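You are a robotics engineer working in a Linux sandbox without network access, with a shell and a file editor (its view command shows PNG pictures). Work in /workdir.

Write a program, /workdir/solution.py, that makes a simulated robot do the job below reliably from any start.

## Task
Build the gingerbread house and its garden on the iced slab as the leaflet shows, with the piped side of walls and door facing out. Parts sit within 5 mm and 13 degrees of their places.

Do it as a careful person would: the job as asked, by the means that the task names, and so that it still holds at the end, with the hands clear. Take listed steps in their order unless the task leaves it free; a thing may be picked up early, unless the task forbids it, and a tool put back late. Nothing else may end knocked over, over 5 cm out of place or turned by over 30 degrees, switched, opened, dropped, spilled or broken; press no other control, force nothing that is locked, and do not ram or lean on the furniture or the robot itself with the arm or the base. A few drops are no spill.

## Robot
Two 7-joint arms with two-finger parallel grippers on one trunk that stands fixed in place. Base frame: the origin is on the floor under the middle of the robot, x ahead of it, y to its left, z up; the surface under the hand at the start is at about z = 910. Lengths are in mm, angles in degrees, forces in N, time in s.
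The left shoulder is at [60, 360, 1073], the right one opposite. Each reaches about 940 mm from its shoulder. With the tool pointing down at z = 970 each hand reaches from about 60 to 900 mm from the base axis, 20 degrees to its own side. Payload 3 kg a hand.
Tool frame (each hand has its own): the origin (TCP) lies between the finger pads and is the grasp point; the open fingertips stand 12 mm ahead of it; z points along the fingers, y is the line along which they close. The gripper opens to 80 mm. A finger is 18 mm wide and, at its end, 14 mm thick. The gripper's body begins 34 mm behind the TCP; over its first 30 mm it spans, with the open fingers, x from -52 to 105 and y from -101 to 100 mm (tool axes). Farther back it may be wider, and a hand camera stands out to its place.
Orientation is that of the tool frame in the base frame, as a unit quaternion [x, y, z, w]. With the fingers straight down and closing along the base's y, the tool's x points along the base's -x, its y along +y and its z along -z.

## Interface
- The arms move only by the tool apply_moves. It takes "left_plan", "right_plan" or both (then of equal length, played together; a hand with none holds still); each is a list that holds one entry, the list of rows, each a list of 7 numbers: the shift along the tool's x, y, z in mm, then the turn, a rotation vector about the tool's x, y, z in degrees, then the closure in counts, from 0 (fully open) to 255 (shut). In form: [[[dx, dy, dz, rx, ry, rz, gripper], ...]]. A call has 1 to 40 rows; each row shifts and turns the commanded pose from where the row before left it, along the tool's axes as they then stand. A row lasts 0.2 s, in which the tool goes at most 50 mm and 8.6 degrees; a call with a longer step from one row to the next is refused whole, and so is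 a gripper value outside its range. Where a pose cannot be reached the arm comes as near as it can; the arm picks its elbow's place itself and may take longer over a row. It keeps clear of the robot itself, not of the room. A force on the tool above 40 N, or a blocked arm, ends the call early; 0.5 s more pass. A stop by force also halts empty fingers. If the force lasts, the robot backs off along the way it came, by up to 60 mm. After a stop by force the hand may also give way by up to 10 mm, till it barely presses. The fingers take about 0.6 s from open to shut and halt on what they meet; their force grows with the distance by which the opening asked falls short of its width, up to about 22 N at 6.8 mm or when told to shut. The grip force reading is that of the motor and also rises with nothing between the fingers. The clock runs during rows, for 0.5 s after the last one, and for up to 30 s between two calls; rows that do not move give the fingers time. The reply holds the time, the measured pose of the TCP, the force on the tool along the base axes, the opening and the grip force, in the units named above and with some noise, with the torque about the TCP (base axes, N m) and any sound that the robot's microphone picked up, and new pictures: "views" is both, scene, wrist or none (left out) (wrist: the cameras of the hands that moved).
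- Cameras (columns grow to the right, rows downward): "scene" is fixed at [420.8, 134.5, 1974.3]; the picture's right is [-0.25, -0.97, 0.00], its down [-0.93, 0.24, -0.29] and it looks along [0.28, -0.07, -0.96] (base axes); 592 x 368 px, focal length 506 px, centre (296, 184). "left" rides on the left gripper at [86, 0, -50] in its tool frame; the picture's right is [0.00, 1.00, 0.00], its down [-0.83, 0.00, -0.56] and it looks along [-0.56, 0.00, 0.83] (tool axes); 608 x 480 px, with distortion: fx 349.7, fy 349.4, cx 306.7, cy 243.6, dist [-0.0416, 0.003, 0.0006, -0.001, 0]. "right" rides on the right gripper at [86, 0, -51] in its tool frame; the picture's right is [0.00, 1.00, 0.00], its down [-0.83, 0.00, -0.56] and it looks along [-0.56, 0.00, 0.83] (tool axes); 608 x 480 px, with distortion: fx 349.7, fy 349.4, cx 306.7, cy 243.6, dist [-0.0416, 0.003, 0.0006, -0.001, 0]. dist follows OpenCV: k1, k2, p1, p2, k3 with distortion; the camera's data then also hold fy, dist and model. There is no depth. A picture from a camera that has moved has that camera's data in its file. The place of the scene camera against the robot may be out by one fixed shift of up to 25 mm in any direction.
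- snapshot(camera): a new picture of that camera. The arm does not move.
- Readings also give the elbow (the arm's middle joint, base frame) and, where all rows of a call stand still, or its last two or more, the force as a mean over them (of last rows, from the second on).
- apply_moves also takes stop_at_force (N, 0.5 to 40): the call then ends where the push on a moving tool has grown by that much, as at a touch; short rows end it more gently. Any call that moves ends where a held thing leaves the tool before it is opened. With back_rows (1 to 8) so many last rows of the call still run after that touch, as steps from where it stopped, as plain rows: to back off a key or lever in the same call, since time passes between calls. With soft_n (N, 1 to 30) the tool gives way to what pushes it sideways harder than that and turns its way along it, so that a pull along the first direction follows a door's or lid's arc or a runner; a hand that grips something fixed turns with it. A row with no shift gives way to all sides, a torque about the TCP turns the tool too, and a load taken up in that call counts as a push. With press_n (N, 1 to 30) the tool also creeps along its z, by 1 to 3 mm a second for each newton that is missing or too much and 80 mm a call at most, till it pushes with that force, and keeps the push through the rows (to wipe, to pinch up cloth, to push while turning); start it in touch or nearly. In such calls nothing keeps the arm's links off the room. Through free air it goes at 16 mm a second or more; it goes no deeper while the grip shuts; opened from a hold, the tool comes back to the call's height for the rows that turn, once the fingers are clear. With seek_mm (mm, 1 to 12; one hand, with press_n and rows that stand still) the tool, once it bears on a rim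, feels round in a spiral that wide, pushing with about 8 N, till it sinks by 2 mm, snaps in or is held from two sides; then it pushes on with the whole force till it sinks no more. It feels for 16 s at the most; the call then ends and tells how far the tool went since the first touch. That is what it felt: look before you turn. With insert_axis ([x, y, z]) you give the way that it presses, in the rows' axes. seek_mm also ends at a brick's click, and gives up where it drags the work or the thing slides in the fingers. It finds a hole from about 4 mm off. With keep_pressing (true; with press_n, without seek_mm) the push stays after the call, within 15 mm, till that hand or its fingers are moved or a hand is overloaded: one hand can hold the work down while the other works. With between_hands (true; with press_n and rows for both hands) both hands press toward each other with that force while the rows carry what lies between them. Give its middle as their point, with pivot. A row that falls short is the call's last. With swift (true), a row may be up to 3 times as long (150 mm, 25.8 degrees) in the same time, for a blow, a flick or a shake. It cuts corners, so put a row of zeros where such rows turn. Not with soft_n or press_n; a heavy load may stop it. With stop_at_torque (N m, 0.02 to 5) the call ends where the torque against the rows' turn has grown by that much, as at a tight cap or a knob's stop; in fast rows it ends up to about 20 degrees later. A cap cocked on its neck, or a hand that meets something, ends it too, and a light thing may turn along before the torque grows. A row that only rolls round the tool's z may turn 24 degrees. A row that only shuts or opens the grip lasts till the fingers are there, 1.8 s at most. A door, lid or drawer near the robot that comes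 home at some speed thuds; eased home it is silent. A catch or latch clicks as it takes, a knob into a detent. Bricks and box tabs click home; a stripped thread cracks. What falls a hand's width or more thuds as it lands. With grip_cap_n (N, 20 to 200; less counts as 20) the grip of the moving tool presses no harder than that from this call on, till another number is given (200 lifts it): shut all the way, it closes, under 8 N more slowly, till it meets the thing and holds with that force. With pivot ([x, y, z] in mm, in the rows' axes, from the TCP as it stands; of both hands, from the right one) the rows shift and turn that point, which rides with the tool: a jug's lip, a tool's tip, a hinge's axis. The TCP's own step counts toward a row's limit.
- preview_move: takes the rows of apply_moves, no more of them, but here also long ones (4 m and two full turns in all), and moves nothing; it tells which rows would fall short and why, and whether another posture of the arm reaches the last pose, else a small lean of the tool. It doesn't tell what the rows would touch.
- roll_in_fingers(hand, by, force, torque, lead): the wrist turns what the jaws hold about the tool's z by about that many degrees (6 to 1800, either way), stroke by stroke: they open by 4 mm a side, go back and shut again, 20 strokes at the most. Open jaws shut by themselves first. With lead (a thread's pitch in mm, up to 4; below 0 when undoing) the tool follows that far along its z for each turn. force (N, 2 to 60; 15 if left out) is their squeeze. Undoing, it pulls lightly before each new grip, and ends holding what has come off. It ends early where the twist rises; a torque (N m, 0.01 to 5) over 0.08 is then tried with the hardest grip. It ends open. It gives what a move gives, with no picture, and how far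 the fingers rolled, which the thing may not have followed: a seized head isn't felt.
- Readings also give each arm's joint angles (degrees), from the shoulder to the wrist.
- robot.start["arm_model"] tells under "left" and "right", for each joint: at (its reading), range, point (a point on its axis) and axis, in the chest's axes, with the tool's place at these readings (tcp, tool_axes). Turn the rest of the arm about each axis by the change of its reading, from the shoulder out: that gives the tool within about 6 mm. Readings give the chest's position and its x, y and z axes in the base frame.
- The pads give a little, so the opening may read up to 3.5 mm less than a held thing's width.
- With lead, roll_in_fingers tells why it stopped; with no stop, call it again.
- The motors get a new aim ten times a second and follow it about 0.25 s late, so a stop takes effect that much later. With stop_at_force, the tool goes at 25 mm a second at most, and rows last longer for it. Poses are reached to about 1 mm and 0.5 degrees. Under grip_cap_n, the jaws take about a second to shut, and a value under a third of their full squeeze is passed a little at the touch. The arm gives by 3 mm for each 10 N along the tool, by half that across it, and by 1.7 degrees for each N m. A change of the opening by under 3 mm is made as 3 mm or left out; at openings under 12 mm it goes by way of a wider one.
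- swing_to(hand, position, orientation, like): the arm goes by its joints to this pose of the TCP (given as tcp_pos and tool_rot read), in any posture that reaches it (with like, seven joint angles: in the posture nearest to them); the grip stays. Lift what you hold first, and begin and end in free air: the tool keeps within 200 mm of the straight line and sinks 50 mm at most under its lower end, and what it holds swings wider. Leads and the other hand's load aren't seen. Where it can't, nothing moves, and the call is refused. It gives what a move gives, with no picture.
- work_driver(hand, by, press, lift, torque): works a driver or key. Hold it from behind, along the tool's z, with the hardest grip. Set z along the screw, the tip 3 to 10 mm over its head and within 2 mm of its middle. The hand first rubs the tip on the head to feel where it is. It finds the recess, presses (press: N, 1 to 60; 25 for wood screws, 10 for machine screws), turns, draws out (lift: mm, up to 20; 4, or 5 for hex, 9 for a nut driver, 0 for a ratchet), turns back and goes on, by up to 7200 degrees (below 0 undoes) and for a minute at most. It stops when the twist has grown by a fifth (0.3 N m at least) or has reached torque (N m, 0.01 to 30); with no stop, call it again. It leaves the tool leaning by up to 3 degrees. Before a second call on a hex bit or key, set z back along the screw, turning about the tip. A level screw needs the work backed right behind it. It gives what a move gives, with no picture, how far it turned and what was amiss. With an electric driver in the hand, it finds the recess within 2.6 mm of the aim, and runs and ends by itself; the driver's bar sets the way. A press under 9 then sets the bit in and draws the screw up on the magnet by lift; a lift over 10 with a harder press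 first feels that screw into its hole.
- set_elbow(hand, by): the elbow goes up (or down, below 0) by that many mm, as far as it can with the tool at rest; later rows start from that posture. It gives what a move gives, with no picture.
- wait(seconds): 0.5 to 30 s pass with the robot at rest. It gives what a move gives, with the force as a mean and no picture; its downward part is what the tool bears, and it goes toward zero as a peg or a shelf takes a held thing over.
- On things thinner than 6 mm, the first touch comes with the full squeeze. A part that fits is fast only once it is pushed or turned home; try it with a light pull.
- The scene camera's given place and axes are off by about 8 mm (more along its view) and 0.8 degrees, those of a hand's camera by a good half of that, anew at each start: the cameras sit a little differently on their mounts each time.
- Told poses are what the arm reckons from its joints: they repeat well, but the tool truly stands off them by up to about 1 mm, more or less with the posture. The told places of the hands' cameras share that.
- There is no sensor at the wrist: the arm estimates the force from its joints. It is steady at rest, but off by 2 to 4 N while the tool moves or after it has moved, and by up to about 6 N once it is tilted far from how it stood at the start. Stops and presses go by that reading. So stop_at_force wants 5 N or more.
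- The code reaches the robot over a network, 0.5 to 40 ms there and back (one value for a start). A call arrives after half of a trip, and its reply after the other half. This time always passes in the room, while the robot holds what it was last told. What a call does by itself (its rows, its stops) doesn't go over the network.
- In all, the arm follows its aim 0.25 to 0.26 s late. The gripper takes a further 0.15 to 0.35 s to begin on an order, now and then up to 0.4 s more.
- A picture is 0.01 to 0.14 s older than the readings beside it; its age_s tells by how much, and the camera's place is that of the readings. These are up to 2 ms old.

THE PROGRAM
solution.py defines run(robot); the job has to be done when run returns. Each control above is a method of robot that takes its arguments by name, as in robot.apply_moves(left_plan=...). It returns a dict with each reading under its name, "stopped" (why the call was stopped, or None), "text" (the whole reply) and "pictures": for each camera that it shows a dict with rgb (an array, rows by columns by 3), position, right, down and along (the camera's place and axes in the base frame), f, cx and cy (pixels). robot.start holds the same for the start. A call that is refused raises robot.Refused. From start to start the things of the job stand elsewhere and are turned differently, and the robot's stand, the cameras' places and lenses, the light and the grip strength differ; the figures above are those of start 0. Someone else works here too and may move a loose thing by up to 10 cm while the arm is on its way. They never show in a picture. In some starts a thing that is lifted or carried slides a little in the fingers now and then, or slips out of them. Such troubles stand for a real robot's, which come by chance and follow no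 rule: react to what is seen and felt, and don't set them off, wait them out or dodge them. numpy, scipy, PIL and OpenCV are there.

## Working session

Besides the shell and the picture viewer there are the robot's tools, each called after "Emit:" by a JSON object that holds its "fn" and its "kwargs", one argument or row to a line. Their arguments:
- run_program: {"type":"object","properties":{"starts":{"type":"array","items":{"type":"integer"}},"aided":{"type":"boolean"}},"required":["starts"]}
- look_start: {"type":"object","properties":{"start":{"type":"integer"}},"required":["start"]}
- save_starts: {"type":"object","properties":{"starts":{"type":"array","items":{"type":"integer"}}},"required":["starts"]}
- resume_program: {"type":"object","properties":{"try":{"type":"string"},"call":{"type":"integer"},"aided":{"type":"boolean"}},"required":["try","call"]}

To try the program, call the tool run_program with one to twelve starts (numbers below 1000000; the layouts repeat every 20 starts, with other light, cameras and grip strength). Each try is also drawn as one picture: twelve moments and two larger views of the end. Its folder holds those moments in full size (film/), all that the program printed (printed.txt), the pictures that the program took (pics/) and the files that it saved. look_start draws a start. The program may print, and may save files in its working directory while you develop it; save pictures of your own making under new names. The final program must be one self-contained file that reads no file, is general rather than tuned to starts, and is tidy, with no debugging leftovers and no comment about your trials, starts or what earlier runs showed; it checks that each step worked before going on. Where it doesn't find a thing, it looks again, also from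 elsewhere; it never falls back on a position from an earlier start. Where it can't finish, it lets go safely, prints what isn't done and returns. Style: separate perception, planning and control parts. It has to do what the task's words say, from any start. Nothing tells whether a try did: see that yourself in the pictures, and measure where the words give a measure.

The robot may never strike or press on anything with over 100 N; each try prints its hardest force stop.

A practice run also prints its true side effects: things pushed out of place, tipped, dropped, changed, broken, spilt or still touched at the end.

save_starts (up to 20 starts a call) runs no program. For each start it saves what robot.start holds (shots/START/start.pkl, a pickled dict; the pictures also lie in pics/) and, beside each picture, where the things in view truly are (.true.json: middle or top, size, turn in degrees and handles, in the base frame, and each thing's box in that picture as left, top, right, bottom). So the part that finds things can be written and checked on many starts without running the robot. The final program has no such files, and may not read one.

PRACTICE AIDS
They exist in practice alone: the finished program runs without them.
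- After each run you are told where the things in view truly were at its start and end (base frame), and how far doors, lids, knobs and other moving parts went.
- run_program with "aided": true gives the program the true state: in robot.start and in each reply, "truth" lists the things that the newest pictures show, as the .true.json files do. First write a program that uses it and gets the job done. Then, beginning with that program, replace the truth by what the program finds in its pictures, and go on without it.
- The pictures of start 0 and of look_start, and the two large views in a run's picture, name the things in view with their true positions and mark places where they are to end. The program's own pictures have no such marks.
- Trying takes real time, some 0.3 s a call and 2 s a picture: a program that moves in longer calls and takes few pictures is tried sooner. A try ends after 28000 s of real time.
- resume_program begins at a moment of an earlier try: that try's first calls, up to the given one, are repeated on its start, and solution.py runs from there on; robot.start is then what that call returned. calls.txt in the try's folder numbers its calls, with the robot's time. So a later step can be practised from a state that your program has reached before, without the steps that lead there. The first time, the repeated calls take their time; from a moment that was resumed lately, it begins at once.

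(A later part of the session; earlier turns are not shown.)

View /workdir/pics/v.png

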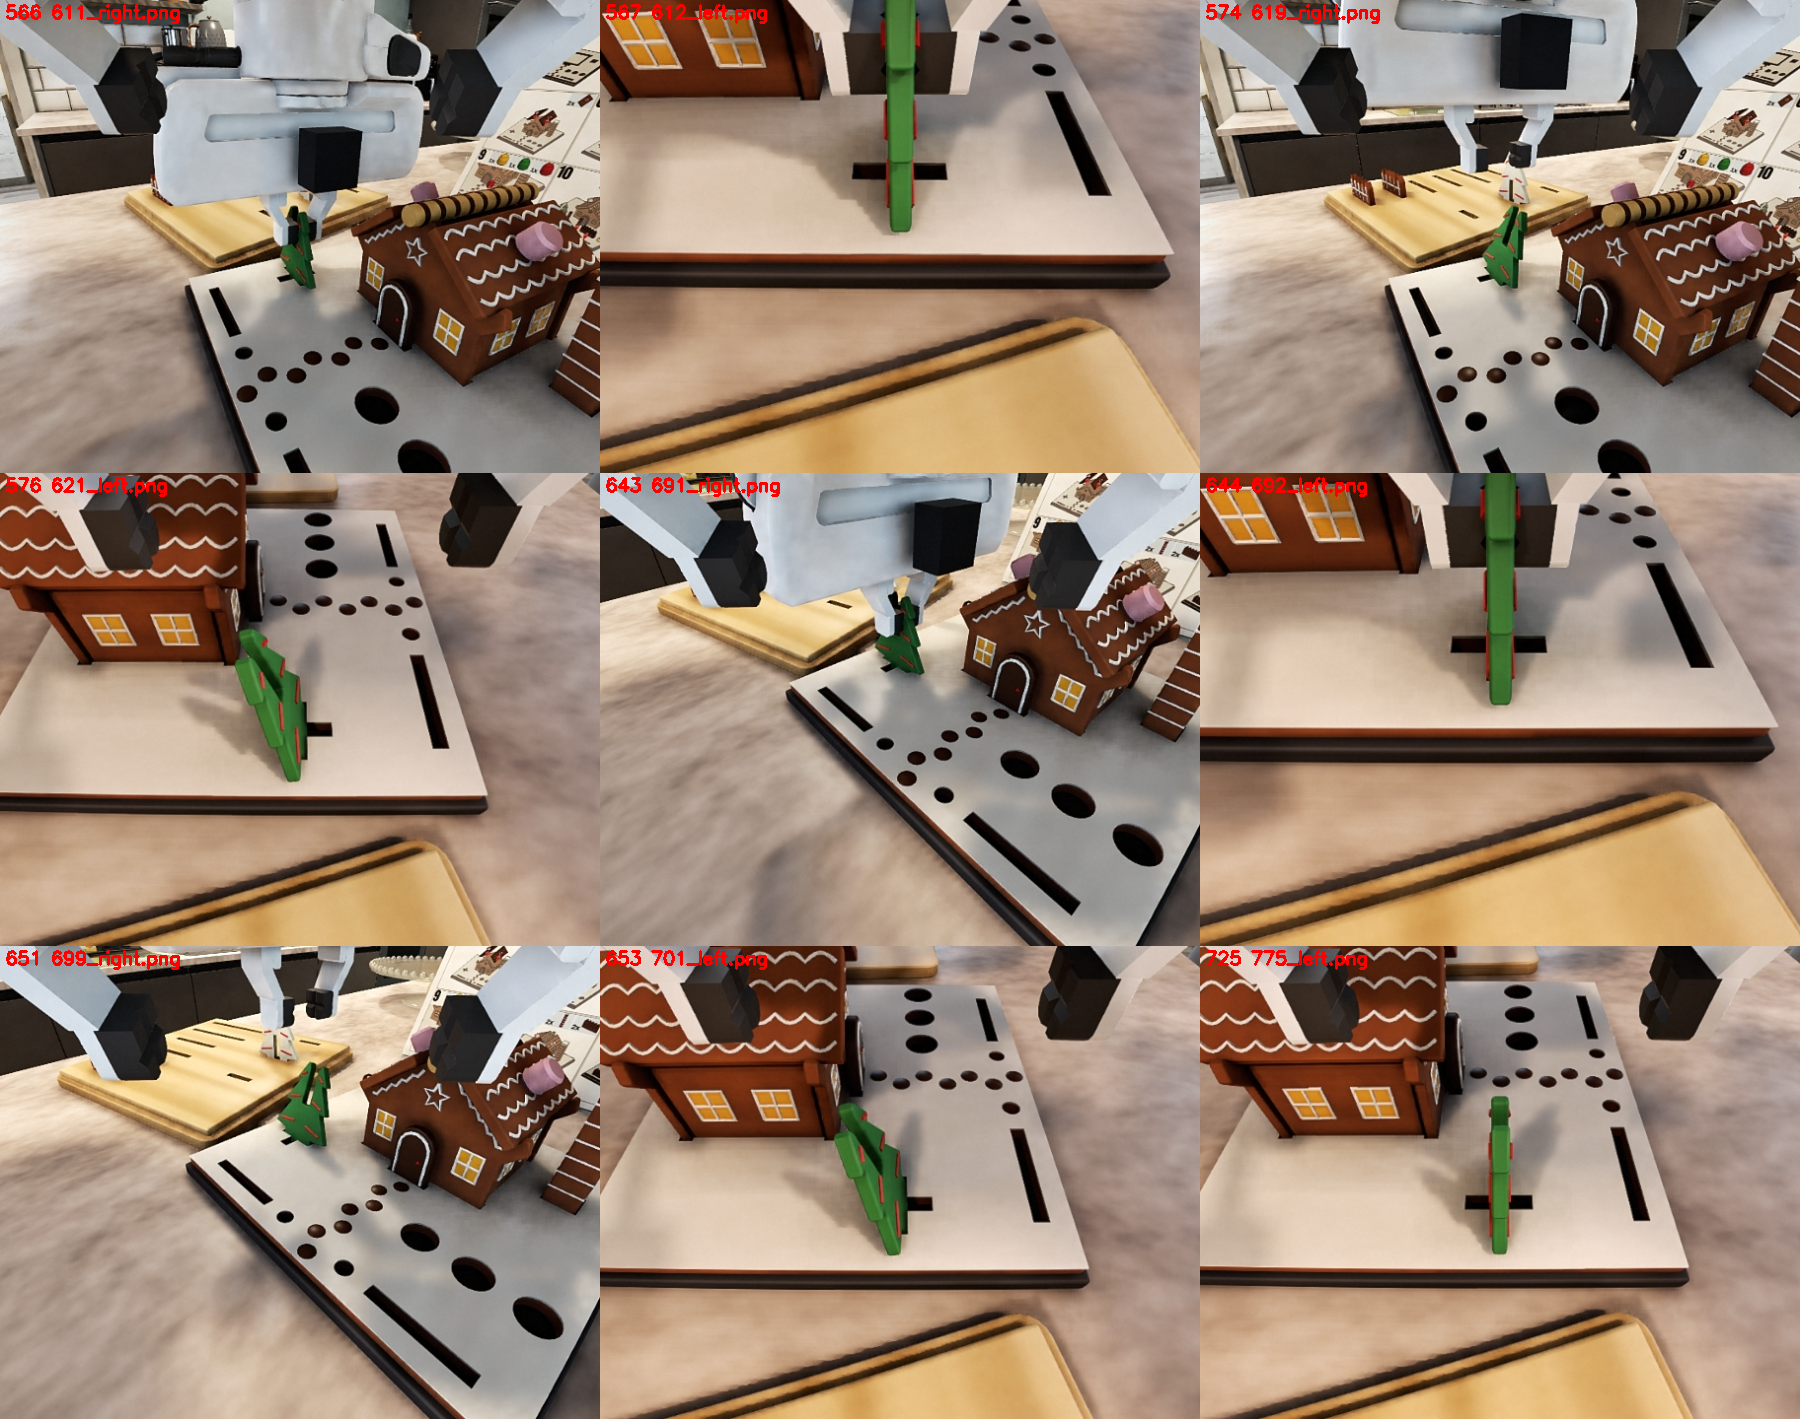

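```bash
cd /workdir; wc -l src/*.py; cat src/g_job.py
```

```text
   227 src/a_geometry.py
   309 src/b_kit.py
   357 src/c_vision.py
   581 src/d_planning.py
   284 src/e_control.py
   341 src/f_finding.py
   417 src/g_job.py
  2516 total
# --------------------------------------------------------------------------------------------
# Control: taking, carrying and setting in parts, and sliding the slab and the rack
# --------------------------------------------------------------------------------------------


def persist(what, attempts, step, *arguments):
    """Does a step, again after each setback. Returns whether it worked in the end."""
    for _ in range(attempts):
        try:
            step(*arguments)
            return True
        except Setback as setback:
            print(f"Setback ({what}): {setback}.")
    return False


class Carry:
    """One part on its way as a plan's holds have it: in one hand, or passed on to the other."""

    def __init__(self, finder, part, plan):
        self.finder, self.rig, self.world, self.part = finder, finder.rig, finder.world, part
        self.source, *self.handover, self.target = plan
        self.arm, self.grip = self.source.arm, self.source.grip

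    @property
    def in_hand(self):
        """The part's pose in the tool frame. A gumdrop's slight tilt is left out, as it drops onto its foot anyway."""
        planned, local = inverse(self.grip.pose), self.part.local
        slight = self.part.kind in GUMDROP_KINDS.values() and angle_between(planned[:3, 2], local[:3, 2]) < 12
        return placed_at(local[:3, 3], planned) if slight else local

    def measure(self, doubt=0.4):
        return self.finder.measure(self.part, self.grip, self.arm, self.rig.other(self.arm), doubt)

    def find_in_hand(self):
        if not self.measure(3.0):
            raise Setback("it is not seen in the fingers")

    def still_held(self):
        """Whether the part is still in the fingers; if it has slipped out, it is taken to lie below them."""
        part = self.part
        if part.carrier is self.arm.hand and not self.arm.holds(self.grip.width):
            part.put_on(None)
            part.pose = shift(z=TABLE + 25 - part.middle[2]) @ part.pose
        return part.carrier is self.arm.hand

    def close_on(self, hold):
        """Comes in along the fingers to a hold and closes them on the part."""
        part, arm = self.part, hold.arm
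        arm.set_opening(hold.gap)
        arm.follow([hold.tool @ shift(z=-35)], 12)
        if arm.feel_way(hold.tool, 5) > 3:
            part.blocked_tools.append(hold.tool)
            arm.back_off()
            raise Setback("the fingers met something on their way to it")
        if not arm.grasp(hold.grip.width, part.kind.squeeze):
            part.failed_widths.append(hold.grip.width)
            self.let_go(hold)
            raise Setback("the fingers find no hold on it")
        self.arm, self.grip = arm, hold.grip
        part.carrier, part.local = arm.hand, inverse(hold.grip.pose)

    def pick(self, shots):
        """Takes the part, which the pictures show, and lifts it clear."""
        part, arm, hold = self.part, self.arm, self.source
        on_part = inverse(part.pose) @ hold.part
        self.rig.make_way(arm, hold.tool)
        self.finder.confirm(part, shots, self.rig.look_from(arm, hold.tool @ shift(z=-STANDOFF)))
        hold.part = part.pose @ on_part
        self.close_on(hold)
        arm.follow([shift(z=HOVER) @ hold.tool], 5)
        if not arm.holds(hold.grip.width):
            arm.feel_way(hold.tool, 4)
            self.let_go(hold)
            raise Setback("it does not stay in the fingers")
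        if self.handover:
            self.pass_on(*self.handover)

    def pass_on(self, give, take):
        """Hands the part over to the other hand; both arms then draw apart."""
        rig, part = self.rig, self.part
        rig.withdraw(take.arm)
        rig.travel(give.arm, give.tool)
        rig.travel(take.arm, take.tool @ shift(z=-2 * STANDOFF))
        take.arm.set_opening(take.gap)
        self.find_in_hand()
        take.arm.follow([part.pose @ take.grip.pose @ shift(z=-STANDOFF)], 12)
        self.measure()
        take.part = part.pose
        self.close_on(take)
        self.let_go(give)
        give.arm.back_off()
        rig.withdraw(give.arm)
        rig.withdraw(take.arm)

    def let_go(self, hold):
        """Opens the fingers, at first only so far that the part can come to rest between them, and draws them back."""
        for gap in (min(hold.grip.width + 5, hold.gap), hold.gap):
            hold.arm.set_opening(gap)
        if self.part.carrier is hold.arm.hand:
            self.part.put_on(None)
        hold.arm.back_off()

    def set_down(self, hold):
        """Lowers the part to a pose, or till it meets something, and lets go."""
        tool = hold.part @ inverse(self.in_hand)
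        self.rig.travel(self.arm, shift(z=HOVER) @ tool)
        self.arm.feel_way(tool, 4)
        self.let_go(hold)

    def put_back(self):
        """Sets the part down where it came from, or on a free spot if it has changed hands."""
        if self.still_held():
            self.arm.rise(30)
            spots = (parking_for(self.rig.arms, self.world, self.part, rest) for rest in self.part.kind.rests[::-1])
            holds = filter(None, (spot.best_hold(self.arm, self.grip, 100) for spot in spots))
            self.set_down(self.source if self.arm is self.source.arm else next(holds, self.target))


class Insertion(Carry):
    """A carry to a part's seat, guided by the holder's camera and the other hand's."""

    def __init__(self, finder, part, plan):
        super().__init__(finder, part, plan)
        self.watcher = self.rig.other(self.target.arm)
        self.goal = inverse(self.world.slab.pose) @ self.target.part

    def tool_for(self, offset):
        """The tool's pose that holds the part at an offset from its goal on the slab."""
        return self.world.slab.pose @ shift(*offset) @ self.goal @ inverse(self.in_hand)

    def watching_pose(self, hover, distances):
        """Where the other camera best sees the part go in, clear of the holder's way to a point over the seat."""
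        rig, part = self.rig, self.part
        tools = [self.tool_for(stage) for stage in part.stages]
        sights = [(Thing(part.name, part.shape, part.colours, tool @ part.local),
                   [*self.world.scene(part), Thing("hand", self.arm.hand.shape, pose=tool)],
                   (tool @ CAMERA_IN_TOOL)[:3, 3]) for tool in tools]
        path = np.concatenate([rig.path_to(self.arm, self.tool_for(hover))[::-3], tools])
        views = rig.viewpoints(self.watcher, sights[-1][0].middle, distances, path)
        return views.best_for(sights, self.watcher.pose)

    def approach(self):
        """Posts the other camera, checks the slab with it, and takes the part over its seat."""
        rig, hover = self.rig, self.part.stages[0] + HOVER * UP
        for _ in range(3):
            try:
                post = self.watching_pose(hover, (230, 280, 340))
            except Setback:
                rig.withdraw(self.arm)
                post = self.watching_pose(hover, range(230, 531, 50))
            if self.finder.follow(self.world.slab, [rig.look_from(self.watcher, post)]) < 10:
                rig.travel(self.arm, self.tool_for(hover))
                rig.travel(self.watcher, post)
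                return
        raise Setback("the slab does not stay in one place")

    def line_up(self, offset):
        """Brings the part exactly to an offset from its goal, as both cameras see it."""
        around = Surroundings(self.world, self.part, self.part.pose[None])
        for tolerance in (2.5, 5, 8, 12):
            if around.room(self.tool_for((0, 0, 0)), self.target.gap) < -1:
                raise Setback("it has slid so far in the fingers that the hand has no room")
            tool = self.tool_for(offset)
            self.arm.settle(tool, self.part.local[:3, 3])
            self.measure()
            if stride(tool, self.tool_for(offset)) < tolerance:
                self.arm.settle(self.tool_for(offset), self.part.local[:3, 3])
                return
        raise Setback("it does not hold still in the fingers")

    def lower(self):
        """Takes the part over its seat and down into it, till it bears lightly on it."""
        part, arm = self.part, self.arm
        if not self.still_held():
            return
        self.approach()
        self.find_in_hand()
        for stage, onward in itertools.pairwise([*part.stages, -UP]):
            self.line_up(stage)
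            if arm.feel_way(self.tool_for(onward)) > 4:
                break
        self.measure()
        distance, angle = misfit(part, self.world.slab.pose @ self.goal)
        if distance > 3 or np.radians(angle) * part.shape.radius > 6:
            arm.follow([shift(z=HOVER) @ arm.pose], 5)
            raise Setback(f"it stopped {distance:.0f} mm and {angle:.0f} degrees from its place")

    def set_in(self):
        """Lowers the part into its seat, lets go, and checks that it stands there."""
        part = self.part
        lowered = persist(f"lowering the {part.name}", 2, self.lower)
        if not self.still_held():
            raise Setback("it slipped out of the fingers")
        if not lowered:
            raise Setback("it does not go in as it is held")
        self.let_go(self.target)
        if not self.finder.in_place(part, [self.rig.shot(self.watcher), self.rig.look_from(self.arm, self.arm.pose)]):
            raise Setback("it is not seen in its place after it was let go")


class Slider:
    """Slides the slab or the rack over the table with the left hand, and keeps count of how far.

    The fingertips bear on a handle point of the tray. Work on it has to be within a reach of the shoulder.
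    """

    def __init__(self, finder, tray, handle, reach):
        self.finder, self.rig, self.world, self.tray = finder, finder.rig, finder.world, tray
        self.handle, self.reach = handle, reach
        self.arm, self.moved = self.rig.left, np.zeros(3)

    def relocate(self, move):
        """Finds the tray again after it was meant to slide by a move."""
        tray, before = self.tray, self.tray.middle
        tray.pose = shift(*move) @ tray.pose
        self.finder.refind(tray, self.arm)
        self.moved += tray.middle - before

    def draw_near(self, pose):
        """Draws the tray till work at a pose on it is near enough. Returns whether that was needed."""
        tray, arm = self.tray, self.arm
        for attempt in range(4):
            others = [thing for thing in self.world.scene(tray) if thing.carrier is not tray]
            move = plan_draw(tray, arm.shoulder, (pose[0, 3], 0, 0), self.reach, others)
            tool = tray.pose @ shift(*self.handle) @ DOWN @ shift(z=-FINGERTIP)
            if np.linalg.norm(move) < 15 or Surroundings(self.world, tray, tray.pose[None]).room(tool, 80) < 2:
                return attempt > 0
            self.rig.make_way(arm, shift(*move) @ tool)
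            if self.finder.follow(tray, [self.rig.look_from(arm, shift(z=HOVER) @ tool)]) < 8:
                self.rig.travel(arm, shift(z=HOVER) @ tool)
                arm.follow([shift(z=6) @ tool], 6)
                arm.press(shift(z=-4) @ tool)
                arm.play(paced([arm.pose, shift(*move + 6 * unit(move)) @ arm.pose], 6))
                arm.rise(30)
                self.relocate(move)
        return True

    def push_back(self):
        """Pushes the slab by its front edge to near where it stood."""
        slab, arm = self.tray, self.arm
        for _ in range(3):
            ahead = slab.pose[:3, 0]
            move = -(self.moved @ ahead + 8) * ahead
            if np.linalg.norm(self.moved) < 42 or move @ ahead < 8:
                return
            tool = slab.pose @ shift(-166.5, 0, -7) @ turn(y=160) @ shift(9, 0, -FINGERTIP)
            self.rig.look_from(arm, shift(*-15 * ahead) @ tool)
            arm.feel_way(shift(*move - UP) @ tool, 2.5, 25)
            arm.play(paced([arm.pose, shift(*-20 * ahead) @ arm.pose], 3))
            self.relocate(move)
        raise Setback("it does not slide")


# --------------------------------------------------------------------------------------------
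# The job
# --------------------------------------------------------------------------------------------


class Builder:
    """Carries out the leaflet's steps in their order, and tries again where one does not work."""

    def __init__(self, robot):
        self.world = world = World()
        self.rig = Rig(robot, world)
        self.finder = Finder(self.rig)
        self.slab = Slider(self.finder, world.slab, (-128, 0, 0), 765)
        self.rack = Slider(self.finder, world.rack, (-215, -135, 8), 780)
        self.mishap = False

    def steps(self):
        """The slab goes back to its place before the fences and sticks are set, as these tip easily."""
        parts = self.world.parts
        loose = [part for part in parts if part.home is None]
        settings = [(f"set in the {part.name}", self.add, part) for part in parts]
        return [("look round", self.finder.survey),
                *[(f"find the {part.name}", self.finder.locate, part) for part in loose],
                *[(f"ready the {part.name}", self.ready, part) for part in loose],
                *settings[:-4],
                ("push the slab back", self.slab.push_back),
                ("check the house", self.review, parts[:-4]),
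                *settings[-4:],
                ("check all parts", self.review, parts)]

    def build(self):
        """Does the steps till one fails for good, clears up, and tells what is left."""
        steps = self.steps()
        while steps and persist(steps[0][0], 6, *steps[0][1:]):
            steps.pop(0)
        clearing_up = [("push the slab back", self.slab.push_back),
                       *[(f"take the {arm.side} hand away", self.rig.withdraw, arm) for arm in self.rig.arms]]
        steps += [step for step in clearing_up if not persist(step[0], 3, *step[1:])]
        print("Not done: " + "; ".join(step[0] for step in steps) + "." if steps else "The house and its garden stand.")

    @contextlib.contextmanager
    def holding(self, carry, shots):
        """Picks a part up, and puts it back if it is still in the hand afterwards."""
        try:
            carry.pick(shots)
            yield
        finally:
            persist(f"put the {carry.part.name} back", 3, carry.put_back)

    def plan(self, part, target):
        """The holds that take a part to a target: with one hand if that is possible, else with both."""
        source, spot = source_of(self.world, part), apply(self.world.slab.pose, (-200, 0, 100))
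        arms, grips = self.rig.arms, all_grips(part, part.pose)
        plan = plan_transfer(arms, part.kind.grips, source, target, 12) or plan_transfer(arms, grips, source, target)
        if plan or part.kind.brittle:
            return plan
        return plan_handover(arms, grips, source, target, spot, self.rig.heights(22))

    def rearrange(self, part, shots, beside_slab=False):
        """Makes a part easier to take: sets it down on a free spot, or else shoves it into the open."""
        parkings = (parking_for(self.rig.arms, self.world, part, rest, beside_slab)
                    for rest in part.kind.rests if resting_height(part.shape, rest) < 26)
        plan = next(filter(None, (self.plan(part, parking) for parking in parkings)), None)
        if plan:
            carry = Carry(self.finder, part, plan)
            with self.holding(carry, shots):
                carry.set_down(carry.target)
        else:
            self.shove(part, shots)

    def shove(self, part, shots):
        """Slides a part along with the shut fingertips, and then looks whether a tray has gone along."""
        plan = plan_shove(self.rig.arms, self.world, part)
        if not plan:
            raise Setback("no hand can take it as it lies")
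        arm, tool, move, depth = plan
        touched = [tray for tray in self.world.trays if clearance(part, part.pose, [tray]) < 10]
        self.rig.make_way(arm, shift(*move) @ tool)
        self.finder.confirm(part, shots, self.rig.look_from(arm, shift(z=STANDOFF) @ tool))
        arm.set_opening(0)
        arm.follow([shift(z=20) @ tool], 10)
        if arm.feel_way(shift(z=-depth) @ tool) < depth + 2.5:
            part.put_on(None)
            part.pose = shift(*move) @ part.pose
            arm.feel_way(shift(*move) @ arm.pose, 5, 12)
            arm.feel_way(shift(*-PUSH_PLAY * unit(move) * (not depth)) @ arm.pose)
        arm.rise(STANDOFF)
        for tray in touched:
            self.finder.refind(tray, arm)

    def nudge(self, part):
        """Pushes a part that leans in its slot upright with the shut fingertips."""
        plan = plan_nudge(self.rig.arms, self.world, part)
        if not plan:
            raise Setback("it leans, and no hand can get at it")
        arm, tool, move = plan
        self.rig.make_way(arm, tool)
        self.rig.travel(arm, shift(z=STANDOFF) @ tool)
        arm.set_opening(0)
        if arm.feel_way(tool, 5) < 3:
            arm.feel_way(shift(*move) @ tool, 1)
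            arm.feel_way(tool, 2)
            part.local = part.seat
        arm.rise(STANDOFF)

    def ready(self, part):
        """Sees to it that a loose part is out of the slab's way and, if it is a gumdrop, on its foot."""
        for _ in range(3):
            upright = part.known and (part.kind is WAFERS or part.pose[2, 2] > 0.9)
            if upright and not in_slabs_way(self.world, apply(part.pose, part.shape.corners)):
                return
            self.rearrange(part, self.finder.locate(part), beside_slab=True)
            self.finder.locate(part)
        raise Setback("it does not come to rest as wanted")

    def add(self, part):
        """Sets in the next part. After a mishap with it, those that stood already are checked first."""
        earlier = self.world.parts[:self.world.parts.index(part)]
        if self.mishap and earlier:
            self.finder.locate(part)
            self.review(earlier)
        self.mishap = True
        self.install(part)
        self.mishap = False

    def install(self, part):
        """Brings a part to its seat from wherever it is, in several goes if it lies awkwardly."""
        slab = self.world.slab
        for _ in range(5):
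            shots = self.finder.locate(part)
            if seated(part, slab):
                part.put_on(slab)
                return
            slab_drawn = self.slab.draw_near(part.seat)
            rack_drawn = part.carrier is self.world.rack and self.rack.draw_near(part.local)
            if slab_drawn or rack_drawn:
                shots = self.finder.locate(part)
            plan = self.plan(part, seat_of(self.world, part))
            if plan:
                insertion = Insertion(self.finder, part, plan)
                with self.holding(insertion, shots):
                    insertion.set_in()
                return
            if leaning(part, slab):
                self.nudge(part)
            else:
                self.rearrange(part, shots)
        raise Setback("no hand can take it to its place")

    def review(self, parts):
        """Looks at the work from all round, and sets in again those of some parts that are out of place."""
        slab = self.world.slab
        shots = [self.rig.look_at(arm, slab.middle + 20 * UP, 280, *side)
                 for arm in self.rig.arms for side in ((-50, 50), (0, 45), (50, 50))]
        self.finder.follow(slab, shots)
        amiss = [part for part in parts
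                 if not (part.known and seated(part, slab) and self.finder.in_place(part, shots))]
        for part in amiss:
            self.install(part)


def run(robot):
    Builder(robot).build()
```

```bash
cd /workdir; cat src/f_finding.py
```

```text
# --------------------------------------------------------------------------------------------
# Perception with the arms: finding things and measuring where they are
# --------------------------------------------------------------------------------------------

LIKELY, SURE = 0.6, 0.75


def yaws(limit, step, around=0.0):
    return [turn(z=around + angle) for angle in np.arange(-limit, limit + 0.1, step)]


def different_looking(turns, kind, tolerance):
    """Those of the orientations in which a sort of part does not look as in an earlier one."""
    kept = np.zeros((0, 4, 4))
    for orientation in turns:
        if (np.abs(orientation @ kind.symmetries - kept[:, None])[..., :3].max((2, 3)) > tolerance).all():
            kept = np.concatenate([kept, [orientation]])
    return kept


@functools.cache
def lying_turns(kind):
    """For each way that a part can lie, its orientations at all headings."""
    step = 7.5 if kind.shape.radius > 50 else 15 if kind.shape.radius > 20 else 30
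    return [(rest, different_looking(spins(round(360 / step)) @ rest, kind, 0.05)) for rest in kind.rests]


def confusions(kind):
    """The moves after which a sort of part looks much the same: turned over, or one band farther along."""
    if kind in (STICKS, WAFERS):
        return [shift(z=-11), shift(z=11)]
    flips = different_looking([turn(), turn(x=180), turn(y=180), turn(z=180)], kind, 0.05)[1:]
    return [about(kind.shape.middle, flip) for flip in flips]


@functools.cache
def pinched(kind, grip):
    """The shape of a sort of part in a grip, which presses it together by about three per cent."""
    line, middle = grip.pose[:3, 1], grip.pose[:3, 3]
    return Shape([(colour, corners - 0.028 * np.outer((corners - middle) @ line, line))
                  for colour, corners in kind.shape.pieces], kind.shape.bevel)


def distinct(candidates):
    """Of scored poses, best first, those that do not lie where a better one does."""
    kept = []
    for score, pose in candidates:
        if all(np.linalg.norm((pose - other)[:2, 3]) > 70 for _, other in kept):
            kept.append((score, pose))
    return kept


def misfit(part, pose):
    """How far a part is from a pose, in mm and degrees, allowing for its symmetries."""
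    errors = inverse(pose) @ part.pose @ part.kind.symmetries
    angles = np.degrees(Rotation.from_matrix(errors[:, :3, :3]).magnitude())
    error, middle = errors[angles.argmin()], part.shape.middle
    angle = angle_between(error[:3, 2], UP) if part.kind.round else angles.min()
    return np.linalg.norm(apply(error, middle) - middle), angle


def seated(part, slab):
    distance, angle = misfit(part, slab.pose @ part.seat)
    return distance < 3.5 and angle < max(9, 250 / part.shape.radius)


def leaning(part, slab):
    """Whether a part's foot is in its slot, as it should be, while its top has tipped to one side."""
    seat = slab.pose @ part.seat
    return np.linalg.norm((part.pose - seat)[:3, 3]) < 6 and misfit(part, seat)[1] < 25 and seat[2, 2] > 0.99


def sunk(world, part, pose):
    """How deep a part at a pose would lie in the table, or in a tray apart from its slots."""
    points = apply(pose, part.shape.cloud[::3])
    depths = [TABLE - points[:, 2].min()]
    for tray in filter(lambda tray: tray.known, world.trays):
        inside = apply(inverse(tray.pose), points)
        inside = inside[tray.shape.distance(inside) < 0]
        for shape, place in world.slots(tray):
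            inside = inside[shape.distance(apply(inverse(place), inside)) > 5]
        depths.append(-tray.shape.distance(inside).min(initial=0))
    return max(depths)


class Finder:
    """Keeps the world's poses up to date from the hand cameras."""

    TILES = box((480, 700, 920), range(-550, 551, 220), (0,))

    def __init__(self, rig):
        self.rig, self.world = rig, rig.world

    def survey(self):
        """Calibrates both cameras on the slab and finds the trays and all loose parts."""
        rig, world = self.rig, self.world
        first = [rig.shot(arm, rig.robot.start["pictures"][arm.side]) for arm in rig.arms]
        self.find_slab(first)
        world.backdrop.pose = world.slab.pose
        shots = self.calibrate(rig.left, first[0]) + self.calibrate(rig.right, first[1])
        fit([Unknown(world.slab, [3, 3, 0, 0, 0, 1], world.slab.pose)], shots, [world.slab], (2.5, 2), calibrate=True)
        rack_shots = self.find_tray(world.rack, rig.left, apply(world.slab.pose, (-60, 330, 0)))
        self.tell_gables_apart(rack_shots)
        shots += first + rack_shots + self.find_tray(world.board, rig.right, apply(world.slab.pose, (-60, -300, 0)))
        for part in world.parts:
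            found = [] if part.known else self.candidates(part, shots, self.TILES, 115)
            if found and found[0][0] > 0.7:
                part.pose = found[0][1]
        rig.lowest = TABLE + 50

    def find_slab(self, shots):
        """Finds the slab's pattern of slots in the given pictures, or else in new ones."""
        slab, height = self.world.slab, TABLE + SLAB_HEIGHT / 2
        guess = slab.middle if slab.known else np.array([700.0, 0.0, height])
        others = [thing for thing in self.world.scene(slab) if thing.carrier is not slab]
        lookouts = itertools.product(((0, 0, 0), (0, 200, 0), (0, -200, 0), (-150, 0, 0)), self.rig.idle_arms())
        for step, arm in [(None, None), *lookouts]:
            if arm:
                shots = [self.rig.look_at(arm, guess + step, 380, 0, 65)]
            centre = np.r_[guess[:2], height]
            slab.pose = sweep(SLAB, "dark", Clues(shots, others), centre, yaws(40, 2), 240, cell=2.5)[0][1]
            if fit([Unknown(slab, [20, 20, 0, 0, 0, 5], slab.pose)], shots, self.world.scene(), (10, 6, 4, 3)) > 0.4:
                return
        raise Setback("the slab is not to be seen")

    def follow(self, tray, shots):
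        """Updates a tray's pose from pictures that should show it, or else finds it anew. Returns how far it moved."""
        before = tray.pose
        if fit([Unknown(tray, [3, 3, 0, 0, 0, 1.5], before)], shots, self.world.scene(), (6, 3, 2)) < 0.6:
            tray.pose = before
            if tray is self.world.slab:
                self.find_slab(shots)
            else:
                self.refind(tray, self.rig.nearer_arm(tray.middle))
        return stride(before, tray.pose)

    def calibrate(self, arm, first):
        """Learns how a camera sits on its hand from views all round the slab, and its white from the icing."""
        slab = self.world.slab
        for _ in range(3):
            middle = apply(slab.pose, (-42, 0, 0))
            shots = [self.rig.look_at(arm, middle, 290, *side) for side in ((-90, 62), (0, 38), (0, 80), (90, 62))]
            unknown = Unknown(slab, [10, 10, 0, 0, 0, 3], slab.pose)
            fit([unknown], [first, *shots], [slab], (12, 8, 4, 2.5, 2), calibrate=True)
            if all(match.matched >= 0.6 * match.expected for match in unknown.matches):
                break
            first, arm.camera.mount.value = shots[-1], np.zeros(6)
            self.find_slab([first])
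        else:
            raise Setback(f"the {arm.side} camera's pictures of the slab do not agree")
        icing = apply(slab.pose, box(range(-160, 80, 10), range(-125, 130, 10), (0,)))
        white = np.median(np.vstack([sample(shot.rgb, pixels[None, shot.shows(pixels)])[0]
                                     for shot in shots for pixels in [shot.project(icing)]]), 0)
        arm.camera.gains = np.float32(white.mean() / white)
        return shots

    def find_tray(self, tray, arm, guess):
        """Finds the rack or the board, first by its wood and then exactly by its parts. Returns the pictures."""
        world = self.world
        parts = world.load(tray) if tray.known else [p for p in world.parts if p.tray is tray and p.home is not None]
        places = [part.local if tray.known else part.home for part in parts]
        pieces = [(colour, apply(place, corners))
                  for part, place in zip(parts, places) for colour, corners in part.shape.pieces]
        laden = Thing(tray.name, Shape(tray.shape.pieces + pieces), ("wood", "brown", "green"))
        others = [thing for thing in world.scene(tray) if thing.carrier is not tray]
        centre, shots = np.r_[guess[:2], TABLE + resting_height(tray.shape, turn())], []
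        for azimuth in (0, -50, 50, 0):
            shots.append(self.rig.look_at(arm, centre, 330, azimuth, 70))
            clues = Clues(shots[-1:], others)
            laden.pose = sweep(tray.shape, "wood", clues, centre, yaws(36, 3), 180, cell=3, rim=15)[0][1]
            centre = apply(laden.pose, tray.shape.middle)
            shots.append(self.rig.look_at(arm, centre, 300, azimuth + 40 * np.sign(arm.shoulder[1]), 55))
            if fit([Unknown(laden, [10, 10, 0, 0, 0, 4])], shots[-2:], others, (14, 8, 4, 3)) > 0.4:
                laden.colours = ("brown", "green", "piping")
                fit([Unknown(laden, [3, 3, 0, 0, 0, 1])], shots[-2:], others, (6, 4, 3))
                tray.pose = laden.pose
                for part, place in zip(parts, places):
                    part.carrier, part.local = tray, place
                return shots
        raise Setback(f"the {tray.name} is not to be seen")

    def refind(self, tray, arm):
        """Updates the pose of the slab, the rack or the board."""
        if tray is self.world.slab:
            self.follow(tray, [self.rig.look_at(arm, tray.middle, 300, 0, 65)])
        else:
            self.find_tray(tray, arm, tray.middle)

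    def tell_gables_apart(self, shots):
        """Swaps the gables' places in the rack if the star shows on the one that was taken for the plain one."""
        plain, starred = self.world.parts[:2]
        patch = box((-4,), range(-6, 7, 2), range(62, 77, 2))
        piping = [np.mean([sample(shot.cue("piping"), shot.project(apply(wall.pose, patch))[None])
                           for shot in shots[-2:]]) for wall in (plain, starred)]
        if piping[0] > piping[1] + 0.15:
            plain.local, starred.local = starred.local, plain.local

    def candidates(self, part, shots, centres, radius):
        """Scored poses of a part, lying in any way near the centres, best first."""
        clues, found = Clues(shots, self.world.scene(part)), []
        for centre, (rest, turns) in itertools.product(centres, lying_turns(part.kind)):
            middle = np.r_[centre[:2], TABLE + resting_height(part.shape, rest) + 10]
            found += sweep(part.shape, part.colours[0], clues, middle, turns, radius, (-10, -4, 2, 8))[:3]
        return sorted(found, key=lambda result: -result[0])

    def tumbled(self, part, shots, centre):
        """The likeliest poses of a part near a centre, where it may lean on something in any way."""
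        clues, colour, found = Clues(shots, self.world.scene(part)), part.colours[0], []
        turns = different_looking(ANY_TURNS, part.kind, 0.15)
        coarse = sweep(part.shape, colour, clues, centre, turns, 45, range(-20, 41, 10), cell=2.5)
        for pose in itertools.islice((pose for _, pose in coarse if sunk(self.world, part, pose) < 9), 15):
            nearby = [turn(*step) @ pose for step in box(*[(-8, 0, 8)] * 3)]
            middle = apply(pose, part.shape.middle)
            found.append(sweep(part.shape, colour, clues, middle, nearby, 9, range(-8, 9, 4))[0])
        return [pose for _, pose in sorted(found, key=lambda result: -result[0])[:8]]

    def tried(self, part, shots, guess):
        """Fits a part from a guessed pose. It counts for less where it would lie in something solid."""
        part.pose = guess
        unknown = Unknown(part, [6, 6, 4, 4, 4, 8])
        fit([unknown], shots, self.world.scene(), (10, 6, 3, 2))
        unknown.expected *= 1 + max(sunk(self.world, part, part.pose) - 2.5, 0) / 4
        return unknown

    def recognise(self, part, shots, guesses):
        """Fits guessed poses, and those that look much like the best. Returns the support of the one it takes."""
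        best = max((self.tried(part, shots, guess) for guess in guesses), key=lambda unknown: unknown.merit)
        for _ in range(3):
            rival = max((self.tried(part, shots, best.pose @ move) for move in confusions(part.kind)),
                        key=lambda unknown: unknown.merit)
            if rival.merit < best.merit + 5:
                break
            best = rival
        part.pose = best.pose
        return best.support

    def close_ups(self, part, sides):
        point, arm = part.middle, self.rig.nearer_arm(part.middle)
        return [self.rig.look_at(arm, point, 190, *side) for side in sides]

    def glance(self, part):
        """Returns two close pictures of a part, if they show it about where it is thought to be."""
        thought, point, shots = part.pose, part.middle, self.close_ups(part, ((-40, 55), (40, 55)))
        support = self.recognise(part, shots, [thought])
        near, unmoved = np.linalg.norm(part.middle - point) < 6, stride(thought, part.pose) < 12
        if (near and support > SURE) or (unmoved and support > LIKELY):
            return shots
        part.pose = thought
        return None

    def inspect(self, part):
        """Returns three close pictures of a part, if they show it lying in any way near where it is thought to be."""
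        thought, point, shots = part.pose, part.middle, self.close_ups(part, ((-40, 55), (40, 55), (0, 85)))
        lying = self.candidates(part, shots, [point], 50)
        tipped = thought @ spins(8) @ turn(y=12) @ inverse(spins(8))
        support = self.recognise(part, shots, [thought, *tipped, *[pose for _, pose in lying[:7]]])
        if support <= SURE and lying[0][0] > 0.5:
            guesses = self.tumbled(part, shots, apply(lying[0][1], part.shape.middle))
            support = self.recognise(part, shots, [part.pose, *guesses])
        if support > LIKELY and part.middle[2] > TABLE:
            if np.linalg.norm(part.middle - point) > 15:
                part.put_on(None)
            return shots
        part.pose = thought
        return None

    def locate(self, part):
        """Finds out exactly where a part is, searching if need be. Returns the pictures that show it."""
        shots = part.carrier and self.glance(part)
        if part.carrier and not shots:
            self.refind(part.carrier, self.rig.nearer_arm(part.carrier.middle))
        return shots or (part.known and self.inspect(part)) or self.search(part)

    def search(self, part):
        """Looks over the table for a part, beginning where it was last."""
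        start = (part if part.known else part.tray).middle
        spots = [np.r_[start[:2], TABLE + 15], *sorted(box((560, 800), (-420, -140, 140, 420), (TABLE + 15,)),
                                                     key=lambda spot: np.linalg.norm(spot - start))]
        for spot in spots:
            part.forget()
            arm = self.rig.nearer_arm(spot)
            shots = [self.rig.look_at(arm, spot, 320, *side) for side in ((-45, 60), (0, 80), (45, 60))]
            for score, pose in distinct(self.candidates(part, shots, spot + box((-90, 90), (-90, 90), (0,)), 95))[:2]:
                part.pose = pose
                found = score > 0.5 and np.linalg.norm(part.middle - arm.shoulder) < 920 and self.inspect(part)
                if found:
                    return found
        part.forget()
        raise Setback("it is nowhere to be seen")

    def confirm(self, part, shots, shot):
        """Refines a part's pose with one more picture, which must still show it there."""
        unknown = Unknown(part, [3, 3, 3, 3, 3, 5])
        fit([unknown], [*shots, shot], self.world.scene(), (5, 3, 2))
        latest = [match for match in unknown.matches if match.shot is shot]
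        if sum(match.matched for match in latest) < 0.4 * sum(match.expected for match in latest):
            raise Setback("it is no longer where it was")

    def measure(self, part, grip, holder, watcher, doubt):
        """Measures a held part against the slab, with the holder's camera and the other one.

        The pads leave it free only to slide and turn between them, by about doubt mm and degrees;
        a larger slide is believed only if it explains much more. Returns whether the part was seen.
        """
        shots, slab, scene = [self.rig.shot(watcher), self.rig.shot(holder)], self.world.slab, self.world.scene()
        before = twist(untwist(part.local @ grip.pose) * [1, 0, 1, 0, 1, 0]) @ inverse(grip.pose)
        slides = [twist([x, 0, z, 0, angle, 0]) @ before for x, z, angle in box((0, -8, 8), (0, 8), (0, -15, 15))]
        slab_before, part.shape, best = slab.pose, pinched(part.kind, grip), None
        for guess in [before, *slides, inverse(grip.pose)]:
            part.local, slab.pose = guess, slab_before
            if best:
                doubt = 3.0
                fit([Unknown(part, [8, 0, 8, 0, 15, 0], holder.pose)], shots[:1], scene, (12, 8, 4))
            held = Unknown(part, [doubt, 0.5, doubt, 0.6, 1.5 * doubt, 0.6], holder.pose)
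            ground = Unknown(slab, [1, 1, 0, 0, 0, 0.3], slab.pose)
            support = fit([held, ground], shots, scene, (8, 4, 2.5, 2))
            possible = apply(inverse(slab.pose) @ part.pose, part.shape.corners)[:, 2].min() > -SLOT_DEPTH - 3
            if not best or (possible and support > LIKELY and held.matched > 1.15 * best[0].matched + 8):
                best = held, ground
            if best[0].support > SURE or best[0].expected - best[0].matched < 15:
                break
        (held, ground), part.shape = best, part.kind.shape
        part.local, slab.pose = before, slab_before
        if ground.refuted:
            raise Setback("the slab is no longer where it was")
        if not held.refuted:
            part.pose, slab.pose = held.pose, ground.pose
        return not held.refuted

    def in_place(self, part, shots):
        """Whether pictures agree that a part, which is thought to sit in its place on the slab, does so."""
        slab = self.world.slab
        part.carrier, part.local = None, slab.pose @ part.seat
        unknown = Unknown(part, [2, 2, 2, 4, 4, 4])
        fit([unknown, Unknown(slab, [1, 1, 0, 0, 0, 0.3], slab.pose)], shots, self.world.scene(), (6, 4, 2.5, 2))
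        part.put_on(slab)
        if unknown.refuted:
            part.local = part.seat
        return not unknown.refuted and seated(part, slab)
```

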